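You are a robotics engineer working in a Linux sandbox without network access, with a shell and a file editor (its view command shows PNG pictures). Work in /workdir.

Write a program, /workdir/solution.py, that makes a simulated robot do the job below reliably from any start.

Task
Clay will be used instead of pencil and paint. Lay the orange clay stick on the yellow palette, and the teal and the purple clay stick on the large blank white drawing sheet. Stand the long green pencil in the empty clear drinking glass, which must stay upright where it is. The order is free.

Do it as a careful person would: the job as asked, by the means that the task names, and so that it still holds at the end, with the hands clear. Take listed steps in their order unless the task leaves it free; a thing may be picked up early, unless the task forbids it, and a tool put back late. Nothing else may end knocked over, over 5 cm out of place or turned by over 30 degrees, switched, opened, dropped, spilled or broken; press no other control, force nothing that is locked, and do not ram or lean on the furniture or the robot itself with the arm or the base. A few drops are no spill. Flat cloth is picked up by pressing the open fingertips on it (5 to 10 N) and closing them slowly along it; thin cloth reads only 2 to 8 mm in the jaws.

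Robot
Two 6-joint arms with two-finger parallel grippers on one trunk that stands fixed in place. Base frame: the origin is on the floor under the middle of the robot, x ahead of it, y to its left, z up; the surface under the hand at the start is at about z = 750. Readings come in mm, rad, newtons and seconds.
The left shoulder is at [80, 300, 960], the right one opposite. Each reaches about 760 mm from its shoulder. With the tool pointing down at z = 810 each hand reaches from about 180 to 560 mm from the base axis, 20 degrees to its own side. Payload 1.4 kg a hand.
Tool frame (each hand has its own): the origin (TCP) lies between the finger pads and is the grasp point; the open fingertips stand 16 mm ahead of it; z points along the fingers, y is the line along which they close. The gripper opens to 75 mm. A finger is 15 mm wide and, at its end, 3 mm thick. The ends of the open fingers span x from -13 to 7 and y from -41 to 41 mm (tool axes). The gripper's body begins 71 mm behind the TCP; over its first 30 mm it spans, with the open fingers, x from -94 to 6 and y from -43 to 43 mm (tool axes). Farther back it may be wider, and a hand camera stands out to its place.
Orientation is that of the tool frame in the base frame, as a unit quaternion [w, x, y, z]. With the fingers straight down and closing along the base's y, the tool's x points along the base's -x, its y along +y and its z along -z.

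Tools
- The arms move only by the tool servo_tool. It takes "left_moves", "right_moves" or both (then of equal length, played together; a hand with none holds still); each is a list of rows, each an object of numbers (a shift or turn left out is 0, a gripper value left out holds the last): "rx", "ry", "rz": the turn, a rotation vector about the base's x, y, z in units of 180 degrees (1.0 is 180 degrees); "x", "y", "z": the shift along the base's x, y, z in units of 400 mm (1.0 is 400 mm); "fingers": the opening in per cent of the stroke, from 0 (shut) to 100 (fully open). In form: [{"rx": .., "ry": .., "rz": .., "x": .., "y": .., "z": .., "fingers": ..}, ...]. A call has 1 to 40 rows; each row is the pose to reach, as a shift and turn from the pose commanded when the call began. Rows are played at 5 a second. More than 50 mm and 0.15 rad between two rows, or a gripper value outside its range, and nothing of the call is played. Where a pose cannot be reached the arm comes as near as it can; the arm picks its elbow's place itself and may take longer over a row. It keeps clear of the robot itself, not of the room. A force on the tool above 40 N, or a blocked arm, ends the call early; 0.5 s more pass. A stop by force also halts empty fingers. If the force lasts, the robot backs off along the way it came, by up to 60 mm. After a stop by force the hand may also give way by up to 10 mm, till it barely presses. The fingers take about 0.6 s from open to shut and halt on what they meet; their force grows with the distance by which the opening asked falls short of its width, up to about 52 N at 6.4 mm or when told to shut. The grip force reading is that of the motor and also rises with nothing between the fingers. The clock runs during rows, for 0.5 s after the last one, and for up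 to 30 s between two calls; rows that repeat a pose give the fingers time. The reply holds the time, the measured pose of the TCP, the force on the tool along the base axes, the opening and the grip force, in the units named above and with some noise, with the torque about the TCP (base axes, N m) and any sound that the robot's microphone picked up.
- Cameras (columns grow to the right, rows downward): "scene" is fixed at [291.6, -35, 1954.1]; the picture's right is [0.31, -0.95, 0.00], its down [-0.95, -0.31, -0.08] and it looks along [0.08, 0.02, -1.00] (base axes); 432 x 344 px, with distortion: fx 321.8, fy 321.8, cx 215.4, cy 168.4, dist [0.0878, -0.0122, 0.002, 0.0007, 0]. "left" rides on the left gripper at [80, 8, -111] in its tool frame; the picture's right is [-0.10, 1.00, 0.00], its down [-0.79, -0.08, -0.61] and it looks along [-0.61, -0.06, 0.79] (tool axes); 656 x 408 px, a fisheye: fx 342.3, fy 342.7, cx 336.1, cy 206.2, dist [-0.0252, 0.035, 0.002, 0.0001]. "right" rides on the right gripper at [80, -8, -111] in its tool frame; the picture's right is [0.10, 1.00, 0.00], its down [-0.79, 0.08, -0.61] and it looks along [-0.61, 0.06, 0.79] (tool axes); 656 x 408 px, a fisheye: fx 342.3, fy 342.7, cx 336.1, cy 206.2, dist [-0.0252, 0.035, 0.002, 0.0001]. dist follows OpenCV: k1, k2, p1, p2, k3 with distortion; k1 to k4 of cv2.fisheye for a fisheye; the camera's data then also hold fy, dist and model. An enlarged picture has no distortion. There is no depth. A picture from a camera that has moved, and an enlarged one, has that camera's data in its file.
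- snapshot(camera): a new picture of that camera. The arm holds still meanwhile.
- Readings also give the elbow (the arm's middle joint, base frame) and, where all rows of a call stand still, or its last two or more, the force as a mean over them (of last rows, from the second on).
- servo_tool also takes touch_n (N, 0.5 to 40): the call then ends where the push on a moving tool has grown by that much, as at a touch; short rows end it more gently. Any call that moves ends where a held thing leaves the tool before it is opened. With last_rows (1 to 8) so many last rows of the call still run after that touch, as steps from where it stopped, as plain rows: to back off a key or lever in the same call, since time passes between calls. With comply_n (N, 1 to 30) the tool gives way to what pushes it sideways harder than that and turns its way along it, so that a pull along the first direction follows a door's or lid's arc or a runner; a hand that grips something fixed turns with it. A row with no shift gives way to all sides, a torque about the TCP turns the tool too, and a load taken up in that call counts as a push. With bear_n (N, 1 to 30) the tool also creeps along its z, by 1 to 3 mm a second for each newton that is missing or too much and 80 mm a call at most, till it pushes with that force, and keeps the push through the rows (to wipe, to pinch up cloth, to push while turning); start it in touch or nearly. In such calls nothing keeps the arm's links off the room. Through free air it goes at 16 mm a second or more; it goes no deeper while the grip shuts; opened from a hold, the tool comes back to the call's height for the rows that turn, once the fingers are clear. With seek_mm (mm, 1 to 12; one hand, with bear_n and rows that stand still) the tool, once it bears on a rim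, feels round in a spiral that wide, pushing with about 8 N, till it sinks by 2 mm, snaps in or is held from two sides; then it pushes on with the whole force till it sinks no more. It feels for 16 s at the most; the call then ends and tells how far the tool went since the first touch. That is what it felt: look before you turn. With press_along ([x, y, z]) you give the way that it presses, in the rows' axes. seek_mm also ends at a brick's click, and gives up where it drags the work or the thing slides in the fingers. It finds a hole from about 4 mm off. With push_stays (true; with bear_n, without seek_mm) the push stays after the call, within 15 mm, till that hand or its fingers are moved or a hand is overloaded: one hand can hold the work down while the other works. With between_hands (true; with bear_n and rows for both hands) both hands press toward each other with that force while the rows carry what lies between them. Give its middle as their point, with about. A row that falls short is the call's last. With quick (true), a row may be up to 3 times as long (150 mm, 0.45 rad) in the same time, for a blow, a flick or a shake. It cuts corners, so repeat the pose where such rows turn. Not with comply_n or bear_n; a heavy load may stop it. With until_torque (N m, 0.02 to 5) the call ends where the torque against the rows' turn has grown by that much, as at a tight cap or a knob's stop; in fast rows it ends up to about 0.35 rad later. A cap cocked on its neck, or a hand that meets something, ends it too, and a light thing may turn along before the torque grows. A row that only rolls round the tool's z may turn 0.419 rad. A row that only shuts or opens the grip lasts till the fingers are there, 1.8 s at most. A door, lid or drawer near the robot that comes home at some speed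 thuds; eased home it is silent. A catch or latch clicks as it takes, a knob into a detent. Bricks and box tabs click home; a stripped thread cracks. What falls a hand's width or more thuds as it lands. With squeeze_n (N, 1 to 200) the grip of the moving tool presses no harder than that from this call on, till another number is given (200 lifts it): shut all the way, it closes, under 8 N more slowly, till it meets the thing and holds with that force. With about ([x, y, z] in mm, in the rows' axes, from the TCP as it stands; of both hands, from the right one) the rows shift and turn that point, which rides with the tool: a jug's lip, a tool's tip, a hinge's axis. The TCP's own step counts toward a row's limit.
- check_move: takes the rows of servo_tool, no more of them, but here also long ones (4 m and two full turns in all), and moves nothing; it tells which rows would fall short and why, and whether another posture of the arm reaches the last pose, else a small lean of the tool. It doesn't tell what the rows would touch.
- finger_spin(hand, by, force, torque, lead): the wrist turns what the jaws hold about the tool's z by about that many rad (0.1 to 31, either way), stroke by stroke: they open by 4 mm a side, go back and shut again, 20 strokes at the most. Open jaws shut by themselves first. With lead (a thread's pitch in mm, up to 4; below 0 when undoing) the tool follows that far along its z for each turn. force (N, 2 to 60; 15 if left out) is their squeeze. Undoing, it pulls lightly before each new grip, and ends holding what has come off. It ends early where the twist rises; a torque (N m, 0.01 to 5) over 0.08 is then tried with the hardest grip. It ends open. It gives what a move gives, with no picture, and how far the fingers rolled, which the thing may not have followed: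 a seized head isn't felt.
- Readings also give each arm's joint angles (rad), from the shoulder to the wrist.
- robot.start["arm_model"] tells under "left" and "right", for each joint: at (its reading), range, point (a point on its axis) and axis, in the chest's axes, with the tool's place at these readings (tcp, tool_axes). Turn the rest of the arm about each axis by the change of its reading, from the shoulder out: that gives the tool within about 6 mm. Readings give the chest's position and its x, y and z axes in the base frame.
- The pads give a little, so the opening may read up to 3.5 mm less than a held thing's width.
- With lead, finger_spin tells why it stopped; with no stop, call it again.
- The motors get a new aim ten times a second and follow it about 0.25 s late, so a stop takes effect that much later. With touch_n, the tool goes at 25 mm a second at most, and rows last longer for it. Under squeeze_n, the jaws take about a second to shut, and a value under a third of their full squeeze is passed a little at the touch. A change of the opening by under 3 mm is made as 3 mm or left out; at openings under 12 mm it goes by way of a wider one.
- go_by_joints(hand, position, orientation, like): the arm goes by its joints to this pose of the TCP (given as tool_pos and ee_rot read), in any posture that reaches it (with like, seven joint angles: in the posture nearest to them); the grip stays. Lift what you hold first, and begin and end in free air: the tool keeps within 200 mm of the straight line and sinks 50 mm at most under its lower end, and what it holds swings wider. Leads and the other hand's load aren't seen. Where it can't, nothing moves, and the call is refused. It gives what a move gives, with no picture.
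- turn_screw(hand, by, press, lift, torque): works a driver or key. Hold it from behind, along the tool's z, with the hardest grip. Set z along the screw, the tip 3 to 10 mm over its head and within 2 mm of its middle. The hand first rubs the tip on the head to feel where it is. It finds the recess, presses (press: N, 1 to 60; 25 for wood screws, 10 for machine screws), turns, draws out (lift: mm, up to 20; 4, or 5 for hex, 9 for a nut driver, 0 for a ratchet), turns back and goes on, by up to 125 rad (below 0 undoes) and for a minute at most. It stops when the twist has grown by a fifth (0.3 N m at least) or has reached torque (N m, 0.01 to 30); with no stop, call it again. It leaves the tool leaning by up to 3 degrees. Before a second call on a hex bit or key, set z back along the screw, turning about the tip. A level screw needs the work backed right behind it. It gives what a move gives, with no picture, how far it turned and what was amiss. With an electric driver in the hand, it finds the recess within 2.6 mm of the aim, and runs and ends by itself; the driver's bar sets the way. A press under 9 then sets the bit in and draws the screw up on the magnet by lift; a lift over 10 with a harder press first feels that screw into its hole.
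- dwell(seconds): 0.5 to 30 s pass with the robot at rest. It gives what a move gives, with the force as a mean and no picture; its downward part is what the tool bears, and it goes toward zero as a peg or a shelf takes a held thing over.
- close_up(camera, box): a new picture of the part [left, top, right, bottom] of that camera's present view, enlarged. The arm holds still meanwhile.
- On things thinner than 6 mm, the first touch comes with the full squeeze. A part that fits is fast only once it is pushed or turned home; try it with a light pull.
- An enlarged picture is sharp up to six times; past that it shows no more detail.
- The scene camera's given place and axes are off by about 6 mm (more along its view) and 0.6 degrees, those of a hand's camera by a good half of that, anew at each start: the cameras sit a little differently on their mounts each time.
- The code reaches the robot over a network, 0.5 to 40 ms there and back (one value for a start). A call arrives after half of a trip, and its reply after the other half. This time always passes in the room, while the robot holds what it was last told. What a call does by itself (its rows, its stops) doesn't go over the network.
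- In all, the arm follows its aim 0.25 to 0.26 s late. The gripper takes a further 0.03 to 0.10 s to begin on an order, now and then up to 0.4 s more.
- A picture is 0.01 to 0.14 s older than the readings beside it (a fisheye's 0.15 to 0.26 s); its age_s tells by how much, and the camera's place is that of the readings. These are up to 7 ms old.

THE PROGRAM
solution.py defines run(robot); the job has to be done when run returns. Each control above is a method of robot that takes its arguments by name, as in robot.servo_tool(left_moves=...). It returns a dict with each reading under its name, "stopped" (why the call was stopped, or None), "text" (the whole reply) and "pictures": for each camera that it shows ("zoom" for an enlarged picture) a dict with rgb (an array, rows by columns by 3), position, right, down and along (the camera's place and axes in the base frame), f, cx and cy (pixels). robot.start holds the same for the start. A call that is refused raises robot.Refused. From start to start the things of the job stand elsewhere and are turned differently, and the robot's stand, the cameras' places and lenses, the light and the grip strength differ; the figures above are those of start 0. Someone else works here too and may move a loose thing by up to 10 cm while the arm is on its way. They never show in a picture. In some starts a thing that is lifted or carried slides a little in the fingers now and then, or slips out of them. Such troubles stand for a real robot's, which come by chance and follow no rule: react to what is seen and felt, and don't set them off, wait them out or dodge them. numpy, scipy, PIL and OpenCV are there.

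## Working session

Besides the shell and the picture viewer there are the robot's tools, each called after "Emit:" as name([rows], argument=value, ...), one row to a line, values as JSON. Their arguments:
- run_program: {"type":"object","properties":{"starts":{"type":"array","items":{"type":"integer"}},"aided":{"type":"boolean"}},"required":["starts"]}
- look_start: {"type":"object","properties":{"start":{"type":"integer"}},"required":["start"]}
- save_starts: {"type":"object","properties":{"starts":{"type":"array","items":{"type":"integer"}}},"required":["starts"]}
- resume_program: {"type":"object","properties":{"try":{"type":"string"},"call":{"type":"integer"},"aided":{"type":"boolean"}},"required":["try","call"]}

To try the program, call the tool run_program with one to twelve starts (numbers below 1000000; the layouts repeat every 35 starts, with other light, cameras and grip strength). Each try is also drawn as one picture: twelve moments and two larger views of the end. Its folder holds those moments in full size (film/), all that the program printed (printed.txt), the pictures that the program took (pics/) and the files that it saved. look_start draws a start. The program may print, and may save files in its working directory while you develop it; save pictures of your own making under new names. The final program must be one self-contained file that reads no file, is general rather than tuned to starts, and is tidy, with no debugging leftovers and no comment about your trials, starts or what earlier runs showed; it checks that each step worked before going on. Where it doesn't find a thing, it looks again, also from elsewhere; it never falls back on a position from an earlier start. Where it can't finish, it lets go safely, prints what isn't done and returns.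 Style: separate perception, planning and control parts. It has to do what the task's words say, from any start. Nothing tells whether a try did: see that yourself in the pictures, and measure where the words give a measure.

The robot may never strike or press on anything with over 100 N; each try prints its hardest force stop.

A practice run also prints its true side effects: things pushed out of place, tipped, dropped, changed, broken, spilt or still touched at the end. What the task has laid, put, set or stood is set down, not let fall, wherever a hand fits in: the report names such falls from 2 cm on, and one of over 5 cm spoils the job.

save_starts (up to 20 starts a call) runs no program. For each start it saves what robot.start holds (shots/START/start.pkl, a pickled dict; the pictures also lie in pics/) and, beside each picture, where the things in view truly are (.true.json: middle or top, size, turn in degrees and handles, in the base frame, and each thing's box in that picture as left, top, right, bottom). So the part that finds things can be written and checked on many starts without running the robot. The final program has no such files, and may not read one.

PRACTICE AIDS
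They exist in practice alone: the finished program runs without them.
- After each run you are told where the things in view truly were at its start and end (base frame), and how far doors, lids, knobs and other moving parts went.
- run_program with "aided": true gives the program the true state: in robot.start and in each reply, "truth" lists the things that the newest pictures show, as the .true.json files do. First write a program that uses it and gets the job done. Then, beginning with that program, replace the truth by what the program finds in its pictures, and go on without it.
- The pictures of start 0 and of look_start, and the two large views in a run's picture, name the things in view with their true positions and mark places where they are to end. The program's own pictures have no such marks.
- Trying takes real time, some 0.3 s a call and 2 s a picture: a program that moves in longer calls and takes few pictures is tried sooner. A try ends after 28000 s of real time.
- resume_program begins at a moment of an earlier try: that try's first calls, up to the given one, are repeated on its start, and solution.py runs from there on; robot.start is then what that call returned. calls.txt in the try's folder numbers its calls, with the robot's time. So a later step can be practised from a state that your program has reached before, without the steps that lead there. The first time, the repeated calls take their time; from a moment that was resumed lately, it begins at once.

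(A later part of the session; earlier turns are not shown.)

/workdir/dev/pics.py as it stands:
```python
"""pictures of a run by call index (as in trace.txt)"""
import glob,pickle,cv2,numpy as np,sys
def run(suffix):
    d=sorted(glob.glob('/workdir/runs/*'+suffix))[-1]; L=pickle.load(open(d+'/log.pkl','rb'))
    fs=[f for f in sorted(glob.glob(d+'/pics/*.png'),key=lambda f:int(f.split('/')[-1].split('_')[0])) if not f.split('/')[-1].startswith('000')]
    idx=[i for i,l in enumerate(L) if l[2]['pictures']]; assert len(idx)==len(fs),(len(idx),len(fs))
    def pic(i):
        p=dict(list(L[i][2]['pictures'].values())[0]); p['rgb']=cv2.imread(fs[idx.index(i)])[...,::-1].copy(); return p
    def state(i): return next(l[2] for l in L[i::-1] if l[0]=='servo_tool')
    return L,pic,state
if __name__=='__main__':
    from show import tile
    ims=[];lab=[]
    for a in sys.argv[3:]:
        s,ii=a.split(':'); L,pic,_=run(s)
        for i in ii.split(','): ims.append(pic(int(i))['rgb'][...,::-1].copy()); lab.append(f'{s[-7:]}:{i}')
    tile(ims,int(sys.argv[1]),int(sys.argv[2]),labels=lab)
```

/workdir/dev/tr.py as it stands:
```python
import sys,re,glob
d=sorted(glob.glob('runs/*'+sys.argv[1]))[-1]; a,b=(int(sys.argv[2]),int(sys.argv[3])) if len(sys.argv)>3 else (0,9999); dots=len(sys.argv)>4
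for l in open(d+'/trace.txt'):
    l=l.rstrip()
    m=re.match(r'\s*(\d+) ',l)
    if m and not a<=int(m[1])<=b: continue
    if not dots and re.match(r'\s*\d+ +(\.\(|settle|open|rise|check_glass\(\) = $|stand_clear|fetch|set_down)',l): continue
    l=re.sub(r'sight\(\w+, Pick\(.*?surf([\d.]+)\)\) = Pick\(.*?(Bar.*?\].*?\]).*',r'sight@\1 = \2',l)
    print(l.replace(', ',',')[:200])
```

```bash
cd /workdir && python dev/tr.py 013_start118 137 153 d | cut -c1-130; python dev/tr.py 013_start118 183 200 d | cut -c1-130; python dev/pics.py 3 300 013_start118:137,149,179,195,250,266; python - <<'E'
import sys; sys.path[:0]=['dev']
from pics import run
L,pic,state=run('013_start118')
for i in range(148,154): print(i,L[i][0],L[i][2].get('left_finger_gap'),L[i][2].get('left_gripper_force'),L[i][2].get('left_tool_pos'))
E
```

```text
137  sight@755.9 = Bar[627.2,42.6,766.8][0.75,-0.66,0.0]
138  touch_down(P[605.8,61.3,779.0]tilt32,4.5)
138   settle(P[605.8,61.3,789.0]tilt32,3.5)
138    .(P[605.8,61.3,789.0]tilt32,8.0) =  err[-3.1,1.4,-9.9] at z779.1 F[6.6,-2.7,-0.5] gap 46.2
139    .(P[605.8,61.3,789.0]tilt32,8.0) =  err[-2.6,-0.4,-8.4] at z780.6 F[6.8,-2.2,-1.6] gap 46.2
140    .(P[605.8,61.3,789.0]tilt32,8.0) =  err[-1.1,-0.7,-2.3] at z786.7 F[9.5,-4.2,-3.0] gap 46.2
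141   .(P[605.3,61.0,783.7]tilt32,8.0) =  err[0.4,0.9,2.9] at z786.6 F[3.8,-0.7,-1.9] gap 46.2
142   .(P[605.7,61.9,783.6]tilt32,8.0) =  err[1.0,-0.8,3.3] at z786.9 F[4.2,-0.8,-0.5] gap 46.2
143   .(P[606.7,61.1,783.9]tilt32,8.0) =  err[1.2,0.2,2.3] at z786.2 F[4.5,-2.0,0.1] gap 46.2
144   .(P[607.9,61.3,783.2]tilt32,8.0) =  err[0.9,-0.5,2.8] at z786.0 F[6.4,-1.9,-0.5] gap 46.2
145   .(P[608.8,60.8,783.0]tilt33,8.0) =  err[0.1,0.1,2.3] at z785.3 F[1.9,-1.2,0.5] gap 46.2
146   .(P[608.9,60.9,782.3]tilt33,8.0) =  err[1.8,0.0,3.1] at z785.4 F[9.1,-4.1,-0.2] gap 46.2
147   .(P[610.7,60.9,782.4]tilt33,8.0) =  err[1.3,-2.2,2.5] at z784.9 F[-4.9,2.1,2.0] gap 46.2
148   .(P[612.0,58.7,803.7]tilt34,8.0) =  err[-6.0,2.7,-17.9] at z785.8 F[-3.5,1.6,-2.2] gap 46.2
149   = 5.9
149  sight@767.6 = Bar[624.3,48.2,773.1][0.76,-0.65,0.0]
150  recalibrate([-13.2,14.5,18.1]) =
150  rise_to(785.9)
150   .(P[606.0,61.4,787.8]tilt32,8.0) =  err[0.7,-0.4,0.2] at z788.0 F[10.7,-4.3,-3.4] gap 46.2
151  grip(Bar[-12.6,0.0,22.3][-0.85,0.0,0.53])
153   !! the fingers did not get hold of it
153  !! the fingers did not get hold of it
153 survey()
153  stand_clear(arr(230,3))
153   .(path->P[270.0,300.0,985.0]tilt0) =  err[4.3,-3.4,8.6] at z993.6 F[2.7,-0.1,1.7] gap 0.0
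183    .(P[596.4,74.6,795.7]tilt32,8.0) =  err[0.8,1.2,2.6] at z798.3 F[-3.9,1.0,1.5] gap 43.8
184   .(P[596.8,75.2,795.3]tilt32,8.0) =  err[0.5,-0.8,0.2] at z795.5 F[-10.4,2.9,1.9] gap 43.8
185   .(P[596.9,74.5,792.5]tilt32,8.0) =  err[0.7,0.4,1.3] at z793.8 F[-2.8,1.6,0.5] gap 43.8
186   .(P[597.0,74.8,790.8]tilt32,8.0) =  err[1.9,-0.5,1.1] at z791.9 F[5.5,-2.3,0.6] gap 43.8
187   .(P[597.7,74.5,788.9]tilt33,8.0) =  err[-0.7,1.0,-1.6] at z787.3 F[0.9,-1.1,1.3] gap 43.8
188   .(P[596.7,75.1,784.3]tilt32,8.0) =  err[-0.2,0.1,0.2] at z784.5 F[0.8,-0.6,0.6] gap 43.8
189   .(P[596.5,74.9,781.5]tilt32,8.0) =  err[0.2,-0.6,1.6] at z783.1 F[-1.2,0.5,2.0] gap 43.8
190   .(P[596.7,74.3,780.1]tilt33,8.0) =  err[0.1,0.3,-0.3] at z779.8 F[-3.5,2.8,1.9] gap 43.8
191   .(P[596.6,74.6,776.8]tilt33,8.0) =  err[0.4,-0.3,0.6] at z777.4 F[-1.5,0.7,1.8] gap 43.8
192   .(P[596.7,74.5,774.4]tilt33,8.0) =  err[0.6,0.1,2.3] at z776.7 F[-0.1,-0.2,3.2] gap 43.8
193   .(P[597.3,74.6,773.7]tilt33,8.0) =  err[-0.2,-0.4,2.8] at z776.5 F[-0.7,1.0,4.3] gap 43.8
194   .(P[597.1,74.2,781.6]tilt33,8.0) =  err[0.1,0.1,-4.5] at z777.1 F[0.2,-1.2,1.6] gap 43.8
195   = -9.2
195  sight@759.2 = Bar[622.6,50.3,766.4][0.77,-0.64,0.0]
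196  recalibrate([-1.7,2.0,11.4]) =
196  rise_to(777.5)
196   .(P[597.2,74.3,779.1]tilt33,8.0) =  err[-0.1,0.3,-1.8] at z777.3 F[-0.3,0.8,1.9] gap 43.8
197   .(P[597.1,74.6,779.3]tilt33,8.0) =  err[0.1,0.2,-2.0] at z777.3 F[-1.7,0.9,1.8] gap 43.8
198   .(P[597.2,74.8,779.3]tilt33,8.0) =  err[-0.2,-0.4,-1.8] at z777.5 F[-0.6,0.1,1.2] gap 43.8
199  grip(Bar[-23.0,0.0,28.8][-0.85,0.0,0.53]) =  gap 17.6 F 3.8
148 servo_tool 46.2 0.1 [606.0, 61.4, 785.8]
149 snapshot None None None
150 servo_tool 46.2 0.0 [606.7, 61.0, 788.0]
151 servo_tool 0.0 38.3 [607.0, 61.4, 791.8]
152 servo_tool 0.0 38.6 [607.1, 61.4, 791.8]
153 servo_tool 0.0 38.1 [274.3, 296.6, 993.6]
```

View /workdir/viz/a.png

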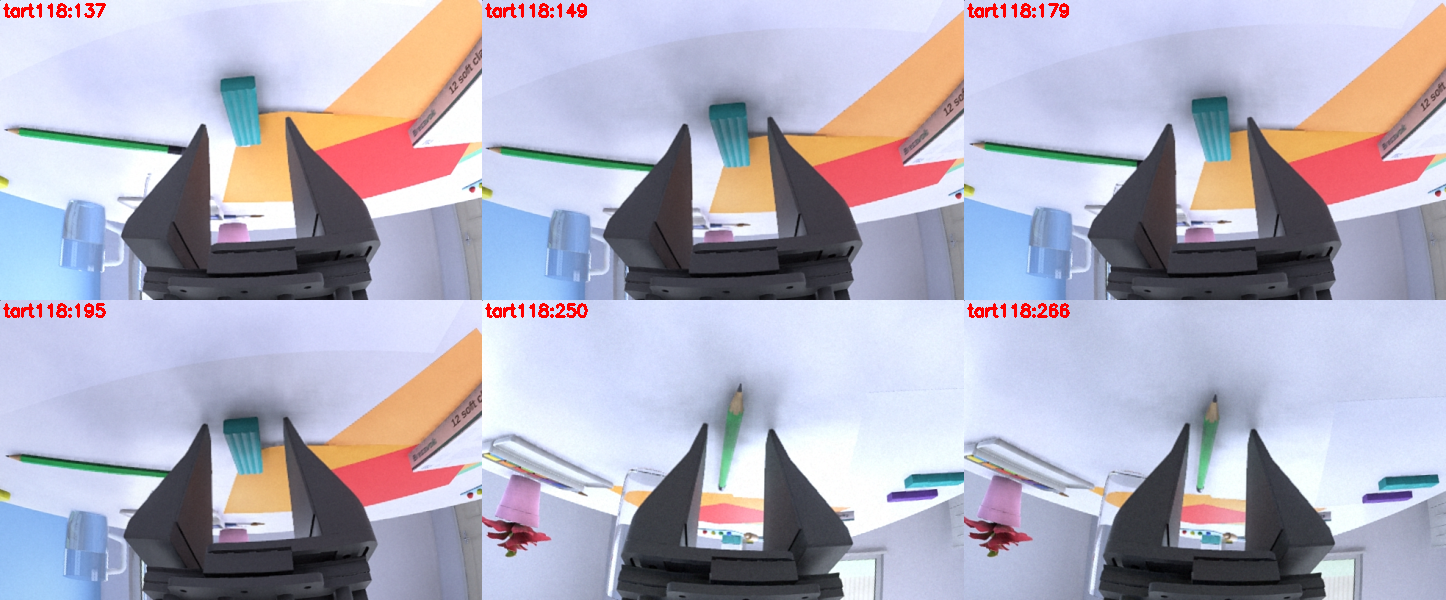

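```bash
cd /workdir && wc -l src/*.py && cat src/00_base.py src/20_arm.py
```

```text
  210 src/00_base.py
  584 src/10_perception.py
  115 src/20_arm.py
  365 src/21_planning.py
  142 src/30_control.py
  347 src/40_task.py
 1763 total
"""Lay three clay sticks on the palette and the drawing sheet, and stand the pencil in the glass.

Lengths are in mm, angles in rad, and positions in the robot's base frame.
"""
from collections import Counter
from dataclasses import dataclass, field, replace
from itertools import product

import cv2
import numpy as np
from scipy import ndimage
from scipy.optimize import least_squares
from scipy.spatial.transform import Rotation, Slerp

HANDS = ("left", "right")
UP = np.array([0.0, 0.0, 1.0])
LEVEL = np.array([1.0, 1.0, 0.0])
TOOL_DOWN = np.diag([-1.0, 1.0, -1.0])
FULL_OPENING = 75.0
PLATE = np.array([[-70.0, -415.0, 825.0], [170.0, 415.0, 893.0]])

GOALS = {"orange": "palette", "teal": "sheet", "purple": "sheet", "green": "glass"}
TABLE_Z = 750.0
STICK_SIZE = (70.0, 19.0, 10.0)
STICK_ON_EDGE = (70.0, 10.0, 19.0)
PENCIL_SIZE = (187.0, 8.0, 7.0)
PENCIL_GREEN = 149.0
SHEET_SIZE = (297.0, 210.0)
PALETTE_HEIGHT = 12.0
GLASS_RADIUS, GLASS_TAPER, GLASS_HEIGHT, GLASS_FLOOR = 31.0, 0.04, 132.0, 9.0
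JUG_RADIUS, JUG_HANDLE, JUG_HEIGHT = 45.0, 45.0, 130.0


class Trouble(Exception):
    """A step did not work out; the job has to be looked at afresh."""


def norm(v):
    return np.linalg.norm(v, axis=-1)


def unit(v):
    return v / np.maximum(norm(v), 1e-9)[..., None]


def turn(vector):
    """Rotation matrices for rotation vectors."""
    return Rotation.from_rotvec(vector).as_matrix()


def turn_about(axis, angle):
    return turn(np.multiply.outer(angle, np.eye(3)["xyz".index(axis)]))


def turn_vector(matrix):
    return Rotation.from_matrix(matrix).as_rotvec()


def heading(angle):
    """Horizontal unit vectors."""
    return np.stack([np.cos(angle), np.sin(angle), np.zeros_like(angle)], -1)


def azimuth_of(v):
    return np.arctan2(v[..., 1], v[..., 0])


def beyond(*excess):
    """The signed distance from a shape, given how far a point lies outside it in perpendicular directions."""
    excess = np.stack(np.broadcast_arrays(*excess), -1)
    return norm(np.maximum(excess, 0)) + np.minimum(excess.max(-1), 0)


def box_distance(points, box):
    return beyond(*np.moveaxis(abs(points - box.mean(0)) - np.ptp(box, axis=0) / 2, -1, 0))


def combinations(*values):
    """One array for each argument; together they run through every combination."""
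    return [grid.ravel() for grid in np.meshgrid(*values, indexing="ij")]


@dataclass(frozen=True)
class Pose:
    """A position and a rotation matrix, or arrays of them."""
    p: np.ndarray
    R: np.ndarray

    def __getitem__(self, index):
        return Pose(self.p[index], self.R[index])

    @classmethod
    def joined(cls, *paths):
        return cls(np.concatenate([np.reshape(path.p, (-1, 3)) for path in paths]),
                   np.concatenate([np.reshape(path.R, (-1, 3, 3)) for path in paths]))

    def turn_from(self, other):
        return turn_vector(self.R @ np.swapaxes(other.R, -1, -2))

    def shifted(self, shift):
        p = self.p + shift
        return Pose(p, np.broadcast_to(self.R, p.shape + (3,)))

    def to_base(self, point):
        return self.p + self.R @ point

    def to_tool(self, point):
        return self.R.T @ (point - self.p)


@dataclass(frozen=True)
class Bar:
    """A clay stick or the pencil; its size is length, width and height."""
    centre: np.ndarray
    axis: np.ndarray
    size: tuple

    def at(self, along):
        return self.centre + np.multiply.outer(along, self.axis)

    def points(self, count=9):
        return self.at(np.linspace(-0.5, 0.5, count) * self.size[0])

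    def distance(self, points):
        """The level distance from a bar that lies flat."""
        offsets = points - self.centre
        return beyond(abs(offsets @ self.axis) - self.size[0] / 2,
                      abs(offsets @ np.cross(UP, self.axis)) - self.size[1] / 2)

    def shifted(self, shift):
        return replace(self, centre=self.centre + shift)

    def facing(self, direction):
        return self if self.axis @ direction >= 0 else replace(self, axis=-self.axis)

    def in_tool(self, pose):
        return Bar(pose.to_tool(self.centre), pose.R.T @ self.axis, self.size)

    def in_base(self, pose):
        return Bar(pose.to_base(self.centre), pose.R @ self.axis, self.size)


@dataclass(frozen=True)
class Vessel:
    """An upright round thing that narrows from its rim downward by taper mm a mm."""
    foot: np.ndarray
    radius: float
    height: float
    taper: float = 0.0

    @property
    def rim(self):
        return self.foot + self.height * UP

    @property
    def with_pencil(self):
        """The room that a pencil may take up when it leans in this vessel."""
        return Vessel(self.foot, 2 * self.radius, GLASS_FLOOR + PENCIL_SIZE[0], 0.4)

    def rim_points(self, count=16):
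        return self.rim + self.radius * heading(np.arange(count) * 2 * np.pi / count)

    def distance(self, points):
        above = points[..., 2] - self.rim[2]
        return beyond(norm((points - self.foot)[..., :2]) - self.radius - self.taper * np.minimum(above, 0), above)

    def shifted(self, shift):
        return replace(self, foot=self.foot + shift)


@dataclass(frozen=True)
class Grid:
    """Square cells on a level plane. Rows run along x, columns along y."""
    corner: np.ndarray
    step: float

    def point(self, index):
        return self.corner + self.step * np.asarray(index, float) @ np.eye(3)[:2]

    def cells(self, shape):
        return self.point(np.moveaxis(np.indices(shape), 0, -1))

    def sample(self, layer, points):
        index = np.clip(np.round((points - self.corner)[..., :2] / self.step), 0, np.array(layer.shape) - 1).astype(int)
        return layer[index[..., 0], index[..., 1]]


@dataclass(frozen=True)
class Area:
    """A level surface; depth holds each cell's distance from its edge, negative outside."""
    grid: Grid
    depth: np.ndarray

    @property
    def z(self):
        return self.grid.corner[2]

    @property
    def middle(self):
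        return self.grid.point(np.argwhere(self.depth >= self.depth.max() - 2).mean(0))

    def margin(self, points):
        return self.grid.sample(self.depth, points)

    def deep_points(self, spacing, depth):
        stride = max(int(spacing / self.grid.step), 1)
        return self.grid.point(np.argwhere(self.depth[::stride, ::stride] >= depth) * stride)

    def shifted(self, shift):
        return replace(self, grid=Grid(self.grid.corner + shift, self.grid.step))


# ---------------------------------------------------------------- planning: the arm

# Cuts through a finger in the tool frame: z, lowest x, highest x, thickness.
FINGER_SECTIONS = ((16, -13, 7, 3), (0, -22, 7, 7), (-16, -34, 8, 12), (-32, -46, 8, 18), (-46, -86, 9, 25),
                   (-60, -88, 10, 30))
FINGERTIP = np.array([[-13.0, 0.0, 16.0], [7.0, 0.0, 16.0]])
PINCH = np.array([-3.0, 0.0, 11.0])
# The hand's camera, and the middle of the part of its view that the fingers leave free.
HAND_CAMERA, CLEAR_RAY = np.array([80.0, 0.0, -111.0]), np.array([-0.36, 0.0, 0.933])
# Balls along the arm: link, share of its length, radius.
ARM_BALLS = ([(0, share, 45) for share in (0.4, 0.6, 0.8)] + [(1, 0.0, 55)]
             + [(1, share, 42) for share in (0.2, 0.4, 0.6, 0.8)]
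             + [(2, 0.0, 48), (2, 0.5, 45), (3, 0.0, 38), (3, 0.5, 36), (3, 1.0, 36)])
# A few balls (x, y, z, radius) that enclose the whole hand.
HAND_HULL = np.array([[-10, 0, -15, 58], [-44, 0, -70, 85], [-44, 0, -130, 45], [20, 0, -125, 30], [80, 0, -122, 35]])


class Arm:
    """Kinematics and shape of one arm.

    A posture holds the azimuth, the upper arm's dip, the elbow's bend and the wrist's pitch, swing and roll.
    Points in the arm's vertical plane are complex numbers: radius + 1j * height.
    """

    def __init__(self, start, hand):
        model = start["arm_model"][hand]
        used = [i for i, (low, high) in enumerate(model["range"]) if high > low]
        chest = np.array(start["chest axes"]).T
        joints = np.array(model["point"])[used] @ chest.T + start["chest position"]
        axes = np.array(model["axis"])[used] @ chest.T
        tool = Pose(chest @ model["tcp"] + start["chest position"], chest @ np.array(model["tool_axes"]).T)
        self.hand = hand
        self.side = 1.0 if hand == "left" else -1.0
        self.base = joints[0] * LEVEL
        self.wrist = tool.to_tool(joints[5] + axes[5] * ((joints[4] - joints[5]) @ axes[5]))
        azimuth, wrist, pitch, _, _ = self._wrist_angles(tool)
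        self.shoulder, elbow, knuckle = (joints[1:4] - self.base) @ heading(azimuth) + 1j * joints[1:4, 2]
        self.upper, self.fore = abs(elbow - self.shoulder), abs(knuckle - elbow)
        self.link = (wrist - knuckle) * np.exp(-1j * pitch)
        signs = np.sign([axes[0, 2], 1, 1, 1, -axes[4] @ tool.R[:, 0], axes[5] @ tool.R[:, 2]])
        travel = np.array(model["range"])[used] - np.array(model["at"])[used, None]
        self.limits = np.sort(self._solve(tool)[0][:, None] + signs[:, None] * travel)

    def _wrist_angles(self, pose):
        wrist = pose.to_base(self.wrist) - self.base
        azimuth = azimuth_of(wrist)
        out, fingers = heading(azimuth), pose.R[..., 2]
        swing = np.arcsin(np.clip((fingers * np.cross(UP, out)).sum(-1), -1, 1))
        pitch = np.arctan2((fingers * out).sum(-1), -fingers[..., 2])
        hinge = out * np.cos(pitch)[..., None] + UP * np.sin(pitch)[..., None]
        roll = np.arctan2((hinge * pose.R[..., 1]).sum(-1), -(hinge * pose.R[..., 0]).sum(-1))
        return azimuth, norm(wrist[..., :2]) + 1j * wrist[..., 2], pitch, swing, roll

    def _solve(self, pose):
        azimuth, wrist, pitch, swing, roll = self._wrist_angles(pose)
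        span = wrist - self.link * np.exp(1j * pitch) - self.shoulder
        cosine = (abs(span) ** 2 - self.upper ** 2 - self.fore ** 2) / (2 * self.upper * self.fore)
        bend = np.arccos(np.clip(cosine, -1, 1))
        rise = np.angle(span) + np.arctan2(self.fore * np.sin(bend), self.upper + self.fore * np.cos(bend))
        return np.stack([azimuth, -rise, bend, rise - bend - pitch, swing, roll], -1), abs(cosine) < 1

    def posture(self, pose):
        return self._solve(pose)[0]

    def slack(self, posture):
        """The angle left to the nearest joint limit, to the stretched elbow or to the wrist's singularity."""
        to_limit = np.minimum(posture - self.limits[:, 0], self.limits[:, 1] - posture).min(-1)
        return np.minimum(to_limit, np.minimum(posture[..., 2] - 0.3, 1.4 - abs(posture[..., 4])))

    def reach(self, pose):
        """The slack at these poses; negative where they are out of reach."""
        posture, solved = self._solve(pose)
        return np.where(solved, self.slack(posture), -1.0)

    def _chain(self, posture):
        azimuth, dip, bend, flex = np.moveaxis(posture[..., :4], -1, 0)
        pitch = -dip - bend - flex
        elbow = self.shoulder + self.upper * np.exp(-1j * dip)
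        knuckle = elbow + self.fore * np.exp(-1j * (dip + bend))
        wrist = knuckle + self.link * np.exp(1j * pitch)
        plane = np.stack([self.shoulder + 0 * elbow, elbow, knuckle, wrist, wrist + 70 * np.exp(1j * pitch)], -1)
        return self.base + plane.real[..., None] * heading(azimuth)[..., None, :] + plane.imag[..., None] * UP, pitch

    def pose(self, posture):
        chain, pitch = self._chain(posture)
        R = (turn_about("z", posture[..., 0]) @ turn_about("y", -pitch) @ turn_about("x", posture[..., 4])
             @ TOOL_DOWN @ turn_about("z", posture[..., 5]))
        return Pose(chain[..., 3, :] - R @ self.wrist, R)

    @staticmethod
    def finger_points(gap):
        """For each finger, points on its faces in the tool frame."""
        return np.array([[(x, side * (gap / 2 + y), z) for z, back, front, thick in FINGER_SECTIONS for y in (0, thick)
                          for x in np.linspace(back, front, 2 + int((front - back) / 22))] for side in (-1, 1)])

    def hand_balls(self, gap, load=None):
        """Rows (x, y, z, radius) in the tool frame that outline the hand, its camera and a bar that it holds."""
        balls = [(*point, 0) for point in self.finger_points(gap).reshape(-1, 3)]
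        balls += [(x, y, z, 0) for x, y, z in product(np.linspace(-98, 10, 5), (-45, 0, 45), (-62, -90))]
        balls += [(-44, 0, z, 31) for z in (-105, -135)] + [(-86, 0, -98, 16)]
        balls += [(x, self.side * x / 10, -125, 6) for x in (0, 20, 40, 60)] + [(87, self.side * 8, -122, 17)]
        if load:
            balls += [(*point, load.size[2] / 2) for point in load.points(int(load.size[0] / 12))]
        return np.array(balls, float)

    def balls(self, posture, in_tool):
        """Centres and radii of the given balls in the tool frame, followed by balls along the arm's links."""
        chain, _ = self._chain(posture)
        pose = self.pose(posture)
        hand = pose.p[..., None, :] + in_tool[:, :3] @ np.swapaxes(pose.R, -1, -2)
        link, share, radii = np.array(ARM_BALLS).T
        first, second = chain[..., link.astype(int), :], chain[..., link.astype(int) + 1, :]
        return np.concatenate([hand, first + (second - first) * share[:, None]], -2), np.r_[in_tool[:, 3], radii]
```

```bash
cd /workdir && cat src/21_planning.py
```

```text
# ---------------------------------------------------------------- planning: grips, goals and routes

MAST = Vessel(np.array([0.0, 0.0, PLATE[1, 2]]), 40.0, 1000.0)
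OWN_LANE, NEAR_THINGS = 430.0, 270.0
LOW_CLUTTER = 20.0
CARRY_HEIGHT = 40.0
HIGH_HOVER, LOW_HOVER = 70.0, 14.0
PENCIL_SLIDE, PENCIL_RELEASE = PENCIL_SIZE[0] / 2 - 32.0, 50.0
STICK_SLIDES = (0.0, -8.0, 8.0, -15.0, 15.0, -20.0, 20.0, -24.0, 24.0)
STICK_YAWS = np.radians([0, -14, 14, -28, 28])
GRIP_PITCHES = np.radians([0, -12, -24, 12, 22, 32, 40])
GRIP_ROLLS = np.radians([0, -7, 7, -13, 13])
# The room between each finger and the bar, and what so little room costs.
FINGER_MARGINS = ((13.0, 0.0), (9.0, 0.7), (6.0, 2.0))
ABOVE_RIM, ARRIVAL = 32.0, 15.0 * UP
PARK_HEIGHT = 985.0
LEAST_SLACK = 0.05
SHARES = np.linspace(0, 1, 25)[:, None]


def shortfall(value, good, bad, weight=1.0):
    """A cost that is zero at good and beyond, rises to the weight at bad, and is infinite past that."""
    return np.where(value < bad, np.inf, weight * (np.maximum(good - value, 0) / (good - bad)) ** 2)


def sight_gaps(camera, points, centres, radii):
    """For each point, by how much its line of sight to the camera misses the balls."""
    rays = unit(camera - points)[..., None, :, :]
    offsets = centres[..., None, :] - points[..., None, :, :]
    along = np.maximum((offsets * rays).sum(-1, keepdims=True), 0)
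    return (norm(offsets - along * rays) - radii[:, None]).min(-2)


def tool_rotation(azimuth, pitch=0.0, roll=0.0):
    """Fingers down and the hand's camera behind them, seen along the azimuth; pitch tips the fingers forward."""
    return turn_about("z", azimuth) @ turn_about("x", roll) @ turn_about("y", -pitch) @ TOOL_DOWN


def hover(pose, distance):
    """A little higher, and drawn back along the fingers."""
    return pose.shifted(12 * UP - distance * pose.R[..., 2])


def withdrawn(pose):
    """Drawn back level from a pencil that stands in the glass."""
    return pose.shifted(15 * UP - 75 * unit(pose.R[..., 2] * LEVEL))


@dataclass(frozen=True)
class Grip:
    """How the fingers take a bar that lies flat; the hand's camera is on the side away from the bar's axis.

    Roll and yaw keep the hand off an obstacle; the closing fingers then square the bar.
    """
    slide: float
    pitch: float
    roll: float = 0.0
    yaw: float = 0.0
    margin: float = 0.0

    def __getitem__(self, index):
        return Grip(self.slide[index], self.pitch[index], self.roll[index], self.yaw[index], self.margin[index])

    @property
    def squared(self):
        return Grip(self.slide, self.pitch)

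    def opening(self, size):
        return size[1] / np.cos(self.yaw) + 22 * abs(np.tan(self.yaw)) + 2 * self.margin

    def pose(self, centre, azimuth, surface):
        """The pose with the fingertips level with the surface."""
        R = tool_rotation(azimuth + self.yaw, self.pitch, self.roll)
        p = (centre + np.asarray(self.slide)[..., None] * heading(azimuth) - R @ PINCH) * LEVEL
        return Pose(p + (surface - (R[..., 2, :] @ FINGERTIP.T).min(-1))[..., None] * UP, R)

    def load(self, size):
        """The bar in the tool frame once the fingers have squared it, its axis pointing to the longer end."""
        bar = Bar(size[2] / 2 * UP, heading(0.0 if self.slide < 0 else np.pi), size)
        return bar.in_tool(self.squared.pose(np.zeros(3), np.array(0.0), 0.0))


@dataclass(frozen=True)
class Pick:
    cost: float
    colour: str
    hand: str
    bar: Bar
    grip: Grip
    surface: float
    clearance: float

    @property
    def pose(self):
        return self.grip.pose(self.bar.centre, azimuth_of(self.bar.axis), self.surface)

    @property
    def opening(self):
        return self.grip.opening(self.bar.size)

    @property
    def kind(self):
        return self.colour, self.hand, round(self.grip.pitch, 2)

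    def taken_at(self, pose):
        return replace(self, grip=replace(self.grip, slide=(pose.to_base(PINCH) - self.bar.centre) @ self.bar.axis))

    def is_met_at(self, pose):
        """Whether fingers at that pose stand on both sides of the right part of the bar."""
        miss = pose.to_base(PINCH) - self.pose.to_base(PINCH)
        along = 6.0 if abs(self.grip.slide) > 12 else 10.0
        return (abs(miss @ np.transpose([self.bar.axis, np.cross(UP, self.bar.axis), UP]))
                < [along, max(self.grip.margin - 3, 3.5), 7.0]).all()


@dataclass(frozen=True)
class Insertion:
    """How a held pencil goes into the glass: the hand's turn round it, and its lean as a rotation vector.

    Above the glass, swing and tilt are added to these; they fade as the pencil sinks.
    """
    azimuth: np.ndarray
    lean: np.ndarray
    swing: np.ndarray = 0.0
    tilt: np.ndarray = 0.0

    def __getitem__(self, index):
        return Insertion(self.azimuth[index], self.lean[index], self.swing[index], self.tilt[index])

    def pose(self, load, glass, share):
        """The hand's pose at that share of the way from above the rim to the glass's floor."""
        depth = share * (ABOVE_RIM + glass.height - GLASS_FLOOR) - ABOVE_RIM
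        lean, across = self.lean + (1 - share) * self.tilt, unit(np.cross(load.axis, [0.0, 1.0, 0.0]))
        R = (turn(lean) @ tool_rotation(self.azimuth + (1 - share) * self.swing)
             @ np.array([np.cross(across, load.axis), across, load.axis]))
        low_end = glass.rim - depth * UP - np.cross(lean, 0.4 * max(depth, 0) * UP)
        return Pose(low_end - R @ load.at(load.size[0] / 2), R)


@dataclass(frozen=True)
class Goal:
    cost: float
    pose: Pose


def cheapest(costs, poses):
    return Goal(costs.min(), poses[costs.argmin()]) if len(costs) and np.isfinite(costs.min()) else None


class Planner:
    """Plans for one arm while the other stands still. Till the glass is found, all below its height is solid."""

    def __init__(self, arm, other_balls, camera, scene):
        self.arm, self.other_balls, self.camera, self.scene = arm, other_balls, camera, scene
        self.vessels, self.landmarks = [MAST, *scene.vessels()], scene.landmarks()
        self.floor = TABLE_Z + LOW_CLUTTER + (0.0 if scene.glass else GLASS_HEIGHT)

    def clearance(self, centres, radii):
        """From tall things, from the robot itself, and from the unknown space away from the job."""
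        gaps = [vessel.distance(centres) for vessel in self.vessels] + [box_distance(centres, PLATE) + 8]
        gaps += [norm(centres - centre) - radius for centre, radius in zip(*self.other_balls)]
        known = [OWN_LANE - abs(centres[..., 1])] + [NEAR_THINGS - norm((centres - point)[..., :2])
                                                     for point in self.landmarks]
        return (np.min([*gaps, np.max(known, 0)], 0) - radii).min(-1)

    def clearance_at(self, poses, in_tool, wanted=True):
        """The clearance at each of the wanted poses; those out of reach have none."""
        result = np.zeros(len(poses.p))
        reached = (self.arm.reach(poses) > 0) & wanted
        if reached.any():
            result[reached] = self.clearance(*self.arm.balls(self.arm.posture(poses[reached]), in_tool))
        return result

    def reach_cost(self, *poses):
        return shortfall(np.min([self.arm.reach(pose) for pose in poses], 0), 0.4, LEAST_SLACK, 5)

    def picks(self, colour):
        """Ways to take that bar, the cheapest first, one for each pitch and end."""
        bar, palette, picks = self.scene.bars[colour], self.scene.areas.get("palette"), {}
        surface = palette.z if palette and palette.margin(bar.centre) > 0 else TABLE_Z
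        for side, yaw in product((bar, replace(bar, axis=-bar.axis)), [0.0] if colour == "green" else STICK_YAWS):
            for margin, margin_cost in FINGER_MARGINS:
                slides = [PENCIL_SLIDE, -PENCIL_SLIDE] if colour == "green" else STICK_SLIDES
                grips = Grip(*combinations(slides, GRIP_PITCHES, GRIP_ROLLS, [yaw], [margin]))
                costs, clearance = self.grip_costs(colour, side, grips, surface)
                for i in np.flatnonzero(np.isfinite(costs)):
                    kind = (grips.pitch[i], grips.slide[i] if colour == "green" else 0)
                    if kind not in picks or costs[i] + margin_cost < picks[kind].cost:
                        picks[kind] = Pick(costs[i] + margin_cost, colour, self.arm.hand, side, grips[i], surface,
                                           clearance[i])
        return sorted(picks.values(), key=lambda pick: pick.cost)

    def grip_costs(self, colour, bar, grips, surface):
        """Costs and clearances of grips that share one opening."""
        poses, opening = grips.pose(bar.centre, azimuth_of(bar.axis), surface), grips[0].opening(bar.size)
        costs = (self.reach_cost(poses, hover(poses, HIGH_HOVER), poses.shifted(CARRY_HEIGHT * UP))
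                 + (grips.pitch / 0.6) ** 2 + (grips.yaw / 0.25) ** 2
                 + ((grips.roll / 0.06) ** 2 if colour == "green" else (grips.roll / 0.09) ** 2 + (grips.slide / 16) ** 2))
        tips = [poses.to_base([x, side * (gap / 2 + 2), 16])
                for x, side, gap in product((-13, -3, 7), (-1, 1), (opening, bar.size[1]))]
        costs += shortfall(np.maximum(self.scene.gap_to_others(np.array(tips), colour).min(0), -4), 12, -4, 12)
        if grips.yaw[0]:
            ends = [poses.to_base(PINCH) + (end - grips.slide)[:, None] * heading(azimuth_of(bar.axis) + grips.yaw)
                    for end in np.linspace(-0.5, 0.5, 3) * bar.size[0]]
            room = np.min([vessel.distance(np.array(ends)).min(0) for vessel in self.vessels], 0) - bar.size[1] / 2
            costs += shortfall(room, 15, 3, 3)
        open_to, balls = np.isfinite(costs), self.arm.hand_balls(opening)
        clearance = np.minimum(self.clearance_at(poses, balls, open_to),
                               self.clearance_at(hover(poses, LOW_HOVER), balls, open_to))
        arriving = self.clearance_at(hover(poses, HIGH_HOVER), self.arm.hand_balls(opening + 20), clearance > 4)
        return costs + shortfall(clearance, 50, 4, 14) + shortfall(arriving, 60, 12, 7), clearance

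    def spot(self, pick, area):
        """The pose at which the picked bar lies on the area, well inside it and apart from other things."""
        colour, grip, size, coming_from = pick.colour, pick.grip, pick.bar.size, pick.pose
        centres = area.deep_points(18, max(area.depth.max() - 70, 35))
        index, azimuth = combinations(np.arange(len(centres)), np.radians(np.arange(0, 360, 15)))
        poses = grip.squared.pose(centres[index], azimuth, area.z)
        outline = centres[index] + np.linspace(-0.5, 0.5, 5)[:, None, None] * size[0] * heading(azimuth)
        others = [bar.distance(outline).min(0) for other, bar in self.scene.bars.items() if other != colour]
        if area.z == TABLE_Z:
            others.append(-self.scene.clutter.margin(outline).max(0))
        costs = (self.reach_cost(poses, poses.shifted(CARRY_HEIGHT * UP))
                 + shortfall(area.margin(outline).min(0), 70, 20, 6) + sum(shortfall(gap, 50, 22, 5) for gap in others)
                 + norm(poses.p - coming_from.p) / 400 + norm(poses.turn_from(coming_from)) / 4)
        best = np.argsort(costs)[:300]
        clearance = self.clearance_at(poses[best], self.arm.hand_balls(size[1] + 18))
        return cheapest(costs[best] + shortfall(clearance, 60, 20, 8), poses[best])

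    def sight_cost(self, poses, load):
        """What speaks against these poses if the scene camera is to show the pencil's low end and the rim."""
        centres, radii = self.arm.balls(self.arm.posture(poses), self.arm.hand_balls(load.size[1]))
        low_green = poses.to_base(load.at(PENCIL_GREEN / 2))[:, None]
        end_gap = sight_gaps(self.camera, low_green, centres, radii)[:, 0]
        rim_seen = (sight_gaps(self.camera, self.scene.glass.rim_points(12), centres, radii) > 14).mean(-1)
        return shortfall(end_gap, 32, 13, 5) + shortfall(rim_seen, 0.8, 0.0, 4)

    def seats(self, load):
        """The ways to hold a pencil that stands on the glass's floor, and their costs."""
        azimuth, *lean = combinations(np.radians(np.arange(0, 360, 7.5)), *[np.radians([0, -6, 6])] * 2, [0.0])
        seats = Insertion(azimuth, np.stack(lean, -1))
        seated = seats.pose(load, self.scene.glass, 1.0)
        costs = self.reach_cost(seated, withdrawn(seated)) + (norm(seats.lean) / 0.08) ** 2
        for poses in (seated, withdrawn(seated)):
            costs += shortfall(self.clearance_at(poses, self.arm.hand_balls(PENCIL_RELEASE)), 35, 8, 3)
        return seats, costs

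    def insertions(self, load):
        """Pairs of cost and way to bring the pencil into the glass, the cheapest first."""
        glass, (seats, costs) = self.scene.glass, self.seats(load)
        index, swing, *tilt = combinations(np.argsort(costs)[:80], np.radians([0, -15, 15]),
                                           *[np.radians([0, -10, 10, -20, 20])] * 2, [0.0])
        ways = Insertion(seats.azimuth[index], seats.lean[index], swing, np.stack(tilt, -1))
        above = ways.pose(load, glass, 0.0)
        costs = (costs[index] + self.reach_cost(above, above.shifted(ARRIVAL), ways.pose(load, glass, 0.5))
                 + (norm(ways.tilt) / 0.22) ** 2 + (swing / 0.3) ** 2)
        best = np.argsort(costs)[:600]
        ways, above = ways[best], above[best]
        costs = (costs[best] + self.sight_cost(above, load)
                 + shortfall(self.clearance_at(above, self.arm.hand_balls(0.0)), 50, 20, 3))
        return [(costs[i], ways[i]) for i in np.argsort(costs) if np.isfinite(costs[i])]

    def finish_cost(self, pick):
        """What it costs to bring the bar to its goal after this pick."""
        if pick.colour == "green":
            return min((cost for cost, _ in self.insertions(pick.grip.load(pick.bar.size))), default=np.inf)
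        spot = self.spot(pick, self.scene.areas[GOALS[pick.colour]])
        return spot.cost if spot else np.inf

    def best_pick(self, colour, handicap, to_beat):
        """The pick that is cheapest together with what follows it and with its handicap."""
        best = None
        picks = [replace(pick, cost=pick.cost + handicap(pick)) for pick in self.picks(colour)]
        for pick in sorted(picks, key=lambda pick: pick.cost):
            if pick.cost >= to_beat:
                break
            cost = pick.cost + self.finish_cost(pick)
            if cost < to_beat:
                best, to_beat = replace(pick, cost=cost), cost
        return best

    def parking_poses(self, radii):
        radius, azimuth = combinations(radii, np.radians(np.arange(-80, 81, 16)))
        return Pose(self.arm.base + radius[:, None] * heading(azimuth) + PARK_HEIGHT * UP, tool_rotation(azimuth))

    def hiding(self, poses, points):
        """The share of the points that the arm hides from the scene camera."""
        return (sight_gaps(self.camera, points, *self.arm.balls(self.arm.posture(poses), HAND_HULL)) < 12).mean(-1)

    def way_to_park(self, start, points, in_tool):
        """The route to a drawn-in pose that hides few of the points; none if the arm is as well off where it is."""
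        poses = self.parking_poses([150.0, 210.0])
        hiding = self.hiding(poses, points)
        costs = (40 * hiding + abs(self.arm.posture(poses)[:, 0]) / 3 + self.reach_cost(poses) / 5
                 + shortfall(self.clearance_at(poses, in_tool), 50, 22, 3))
        parked = start.p[2] > PARK_HEIGHT - 25 and norm((start.p - self.arm.base) * LEVEL) < 230
        for i in np.argsort(costs)[:min(6, np.isfinite(costs).sum())]:
            if parked and self.hiding(start, points) <= hiding[i]:
                break
            legs = self.route(start, poses[i], in_tool)
            if legs:
                return legs
        return []

    def lookout(self, point, earlier):
        """A pose from which the hand's camera shows that point beyond the fingertips, unlike the earlier poses."""
        distance, *degrees = combinations([420, 360, 300], range(0, 360, 15), range(-20, 51, 10), range(-20, 21, 10))
        R = tool_rotation(*np.radians(degrees))
        rays = R @ CLEAR_RAY
        poses = Pose(point - distance[:, None] * rays - R @ HAND_CAMERA, R)
        costs = (self.reach_cost(poses) / 2 + shortfall(-rays[:, 2], 1.0, 0.7, 6) + (R[:, 2, 1] / 0.3) ** 2
                 + (420 - distance) / 35 + sum(4 * (R[:, :, 1] @ pose.R[:, 1]) ** 2 for pose in earlier))
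        clearance = self.clearance_at(poses, self.arm.hand_balls(FULL_OPENING), np.isfinite(costs))
        return cheapest(costs + shortfall(clearance, 70, 30, 4), poses)

    def plain_routes(self, start, goal):
        """Routes of three legs: up, across and down."""
        first, last = self.arm.posture(start), self.arm.posture(goal)
        swept = self.arm.pose(first + (last - first) * SHARES)
        way = goal.p - start.p
        inward = unit((self.arm.base - (start.p + goal.p) / 2) * LEVEL)
        sideways = np.cross(UP, unit(way * LEVEL))
        bulges = [np.zeros(3)] + [size * sideways for size in (60, -60, 130, -130)] + [90 * inward, 180 * inward]
        heights = [0.0] + [z for z in (830, 880, 940, 1000, 1060, 1120) if z > min(start.p[2], goal.p[2]) + 15]
        for line, bulge, height in product((start.p + way * SHARES, swept.p), bulges, heights):
            up, down = (max(height - end.p[2], 0) * UP for end in (start, goal))
            across = line + up + (down - up) * SHARES + np.sin(np.pi * SHARES) * bulge
            yield [start.shifted(up * SHARES[::4]), Pose(across, swept.R), goal.shifted(down * SHARES[::-4])]

    def bent_routes(self, start, goal):
        """Routes on which each joint swings out in its own way."""
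        first, last = self.arm.posture(start), self.arm.posture(goal)
        waves = np.sin(np.pi * SHARES * [1, 2]) * [0.35, 0.12]
        for sizes in np.random.default_rng(0).normal(size=(1500, 2, len(first))):
            yield [self.arm.pose(first + (last - first) * SHARES + waves @ sizes)]

    def route(self, start, goal, in_tool, lift_cost=0.0):
        """Legs of poses that lead clear of everything, or None."""
        for routes in (self.plain_routes, self.bent_routes):
            options, best = [], (np.inf, None)
            for legs in routes(start, goal):
                path = Pose.joined(*legs)
                lift = path.p[:, 2].max() - max(start.p[2], goal.p[2])
                options.append((norm(np.diff(path.p, axis=0)).sum() + lift_cost * lift, path, legs))
            for cost, path, legs in sorted(options, key=lambda option: option[0]):
                if cost < best[0]:
                    best = min(best, (cost + self.route_risk(path, in_tool), legs), key=lambda option: option[0])
            if best[1]:
                return best[1]
        return None

    def route_risk(self, poses, in_tool):
        """A cost, in mm of way, for coming near to things; infinite if the poses can't be followed."""
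        slack, posture = self.arm.reach(poses), self.arm.posture(poses)
        if slack.min() < min(LEAST_SLACK, slack[0] - 0.01) or abs(np.diff(posture, axis=0)).max() > 0.5:
            return np.inf
        centres, radii = self.arm.balls(posture, in_tool)
        clearance = self.clearance(centres, radii)
        height = (centres[..., 2] - radii).min(-1) - self.floor
        if any(gap.min() < min(least, gap[0] - 3, gap[-1] - 3) for gap, least in ((clearance, 20), (height, 12))):
            return np.inf
        risk = sum((np.maximum(lack, 0)) ** 2 for lack in ((55 - clearance) / 15, (0.2 - slack) / 0.1, (16 - height) / 5))
        return risk[1:] @ norm(np.diff(centres, axis=0)).max(-1)
```

```bash
cd /workdir && cat src/30_control.py
```

```text
# ---------------------------------------------------------------- control

FREE_STEP, CARRY_STEP, FINE_STEP, TURN_STEP = 32.0, 20.0, 8.0, 0.1
FEEL_STEP, LIGHT_TOUCH, FIRM_TOUCH = 3.0, 2.0, 4.5
STICK_SQUEEZE, PENCIL_SQUEEZE = 5.0, 20.0


class Link:
    """The connection to the robot, with its newest readings."""

    def __init__(self, robot):
        self.robot, self.readings = robot, robot.start

    def wait(self, seconds):
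        self.readings = self.robot.dwell(seconds=seconds)

    def servo(self, **arguments):
        try:
            self.readings = self.robot.servo_tool(**arguments)
        except self.robot.Refused as refusal:
            raise Trouble(f"a move was refused: {refusal}") from refusal
        if self.readings["stopped"]:
            raise Trouble(f"a move was stopped: {self.readings['stopped']}")


def resampled(path, step):
    """The path in even steps that are short enough for rows, beginning with its first pose."""
    effort = np.maximum(norm(np.diff(path.p, axis=0)) / step, norm(path[1:].turn_from(path[:-1])) / TURN_STEP)
    along = np.r_[0, np.cumsum(effort + 1e-4)]
    marks = np.linspace(0, along[-1], int(np.ceil(along[-1])) + 1)
    return Pose(np.stack([np.interp(marks, along, values) for values in path.p.T], -1),
                Slerp(along, Rotation.from_matrix(path.R))(marks).as_matrix())


class Hand:
    """Moves one hand. The soft arm lags behind its commands, so every move is reckoned from the measured pose."""

    def __init__(self, link, name):
        self.link, self.name, self.arm = link, name, Arm(link.robot.start, name)
        self.load = None

    @property
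    def pose(self):
        w, x, y, z = self.link.readings[f"{self.name}_ee_rot"]
        return Pose(np.array(self.link.readings[f"{self.name}_tool_pos"], float),
                    Rotation.from_quat([x, y, z, w]).as_matrix())

    @property
    def gap(self):
        return self.link.readings[f"{self.name}_finger_gap"]

    @property
    def outline(self):
        return self.arm.hand_balls(self.gap, self.load)

    def balls(self, in_tool):
        return self.arm.balls(self.arm.posture(self.pose), in_tool)

    def holds(self, bar):
        return 2.5 < self.gap < max(bar.size[1:]) + 5

    def _play(self, rows, **options):
        self.link.servo(**{f"{self.name}_moves": rows}, **options)
        if self.load and not self.holds(self.load):
            raise Trouble("the load has left the fingers")

    def follow(self, path, step=None):
        poses = resampled(Pose.joined(self.pose, path), step or (CARRY_STEP if self.load else FREE_STEP))
        for first in range(0, len(poses.p) - 1, 40):
            part = poses[first + 1:first + 41]
            values = np.hstack([(part.p - poses.p[first]) / 400, part.turn_from(poses[first]) / np.pi])
            self._play([dict(zip(("x", "y", "z", "rx", "ry", "rz"), row)) for row in values.tolist()])

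    def shift(self, shift):
        self.follow(self.pose.shifted(shift), FINE_STEP)

    def travel(self, legs):
        for leg in legs:
            if norm(np.ptp(leg.p, axis=0)) > 3 or norm(leg[-1].turn_from(leg[0])) > 0.03:
                self.follow(leg)
        if legs and not self.is_at(legs[-1][-1], 35):
            raise Trouble("the hand did not arrive")

    def is_at(self, goal, tolerance):
        lever = max(norm(self.load.points()).max(), 80.0) if self.load else 80.0
        return norm(goal.p - self.pose.p) < tolerance and norm(goal.turn_from(self.pose)) < tolerance / lever

    def settle(self, goal, tolerance=2.5):
        """Go straight to a pose nearby, and correct what friction leaves."""
        for _ in range(4):
            if self.is_at(goal, tolerance):
                return
            self.follow(goal, FINE_STEP)
        if not self.is_at(goal, 12):
            raise Trouble("the hand does not get to its place")

    def touch_down(self, goal, press):
        """Sink onto whatever lies at about the goal, till the command is so many mm ahead of the hand.

        Friction also halts the hand, and shows as a force; so a halt counts later if it is early or the force is low.
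        Returns how far above the goal the hand was stopped.
        """
        self.settle(goal.shifted(10 * UP), 3.5)
        pressed = 0.0
        while True:
            before, force = self.pose.p, self.link.readings[f"{self.name}_wrist_force"][2]
            height = before[2] - goal.p[2]
            if pressed >= (press if force > 9 else press + np.clip(height - 1, 0, 7) if force > 2.5 else 18):
                break
            if height < -32:
                raise Trouble("nothing bears the hand")
            self.shift(-FEEL_STEP * UP + (0.0 if pressed else 0.5) * (goal.p - before) * LEVEL)
            sunk = before[2] - self.pose.p[2]
            pressed = pressed + FEEL_STEP - max(sunk, 0) if sunk < FEEL_STEP / 2 else 0.0
        self.shift(pressed * UP)
        return height

    def lift(self):
        self.settle(self.pose.shifted(CARRY_HEIGHT * UP), 7)

    def rise_to(self, z):
        """Creep up till the hand is no lower than that."""
        for _ in range(4):
            if self.pose.p[2] < z:
                self.shift(2.0 * UP)

    def set_opening(self, opening):
        self.load = None
        self._play([{"fingers": 100 * min(opening / FULL_OPENING, 1.0)}])

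    def grip(self, load):
        squeeze = PENCIL_SQUEEZE if load.size == PENCIL_SIZE else STICK_SQUEEZE
        for _ in range(4):
            before = self.gap
            self._play([{"fingers": 0.0}], squeeze_n=squeeze)
            if before - self.gap < 1.0:
                break
        if not self.holds(load):
            raise Trouble("the fingers did not get hold of it")
        self.load = load
```

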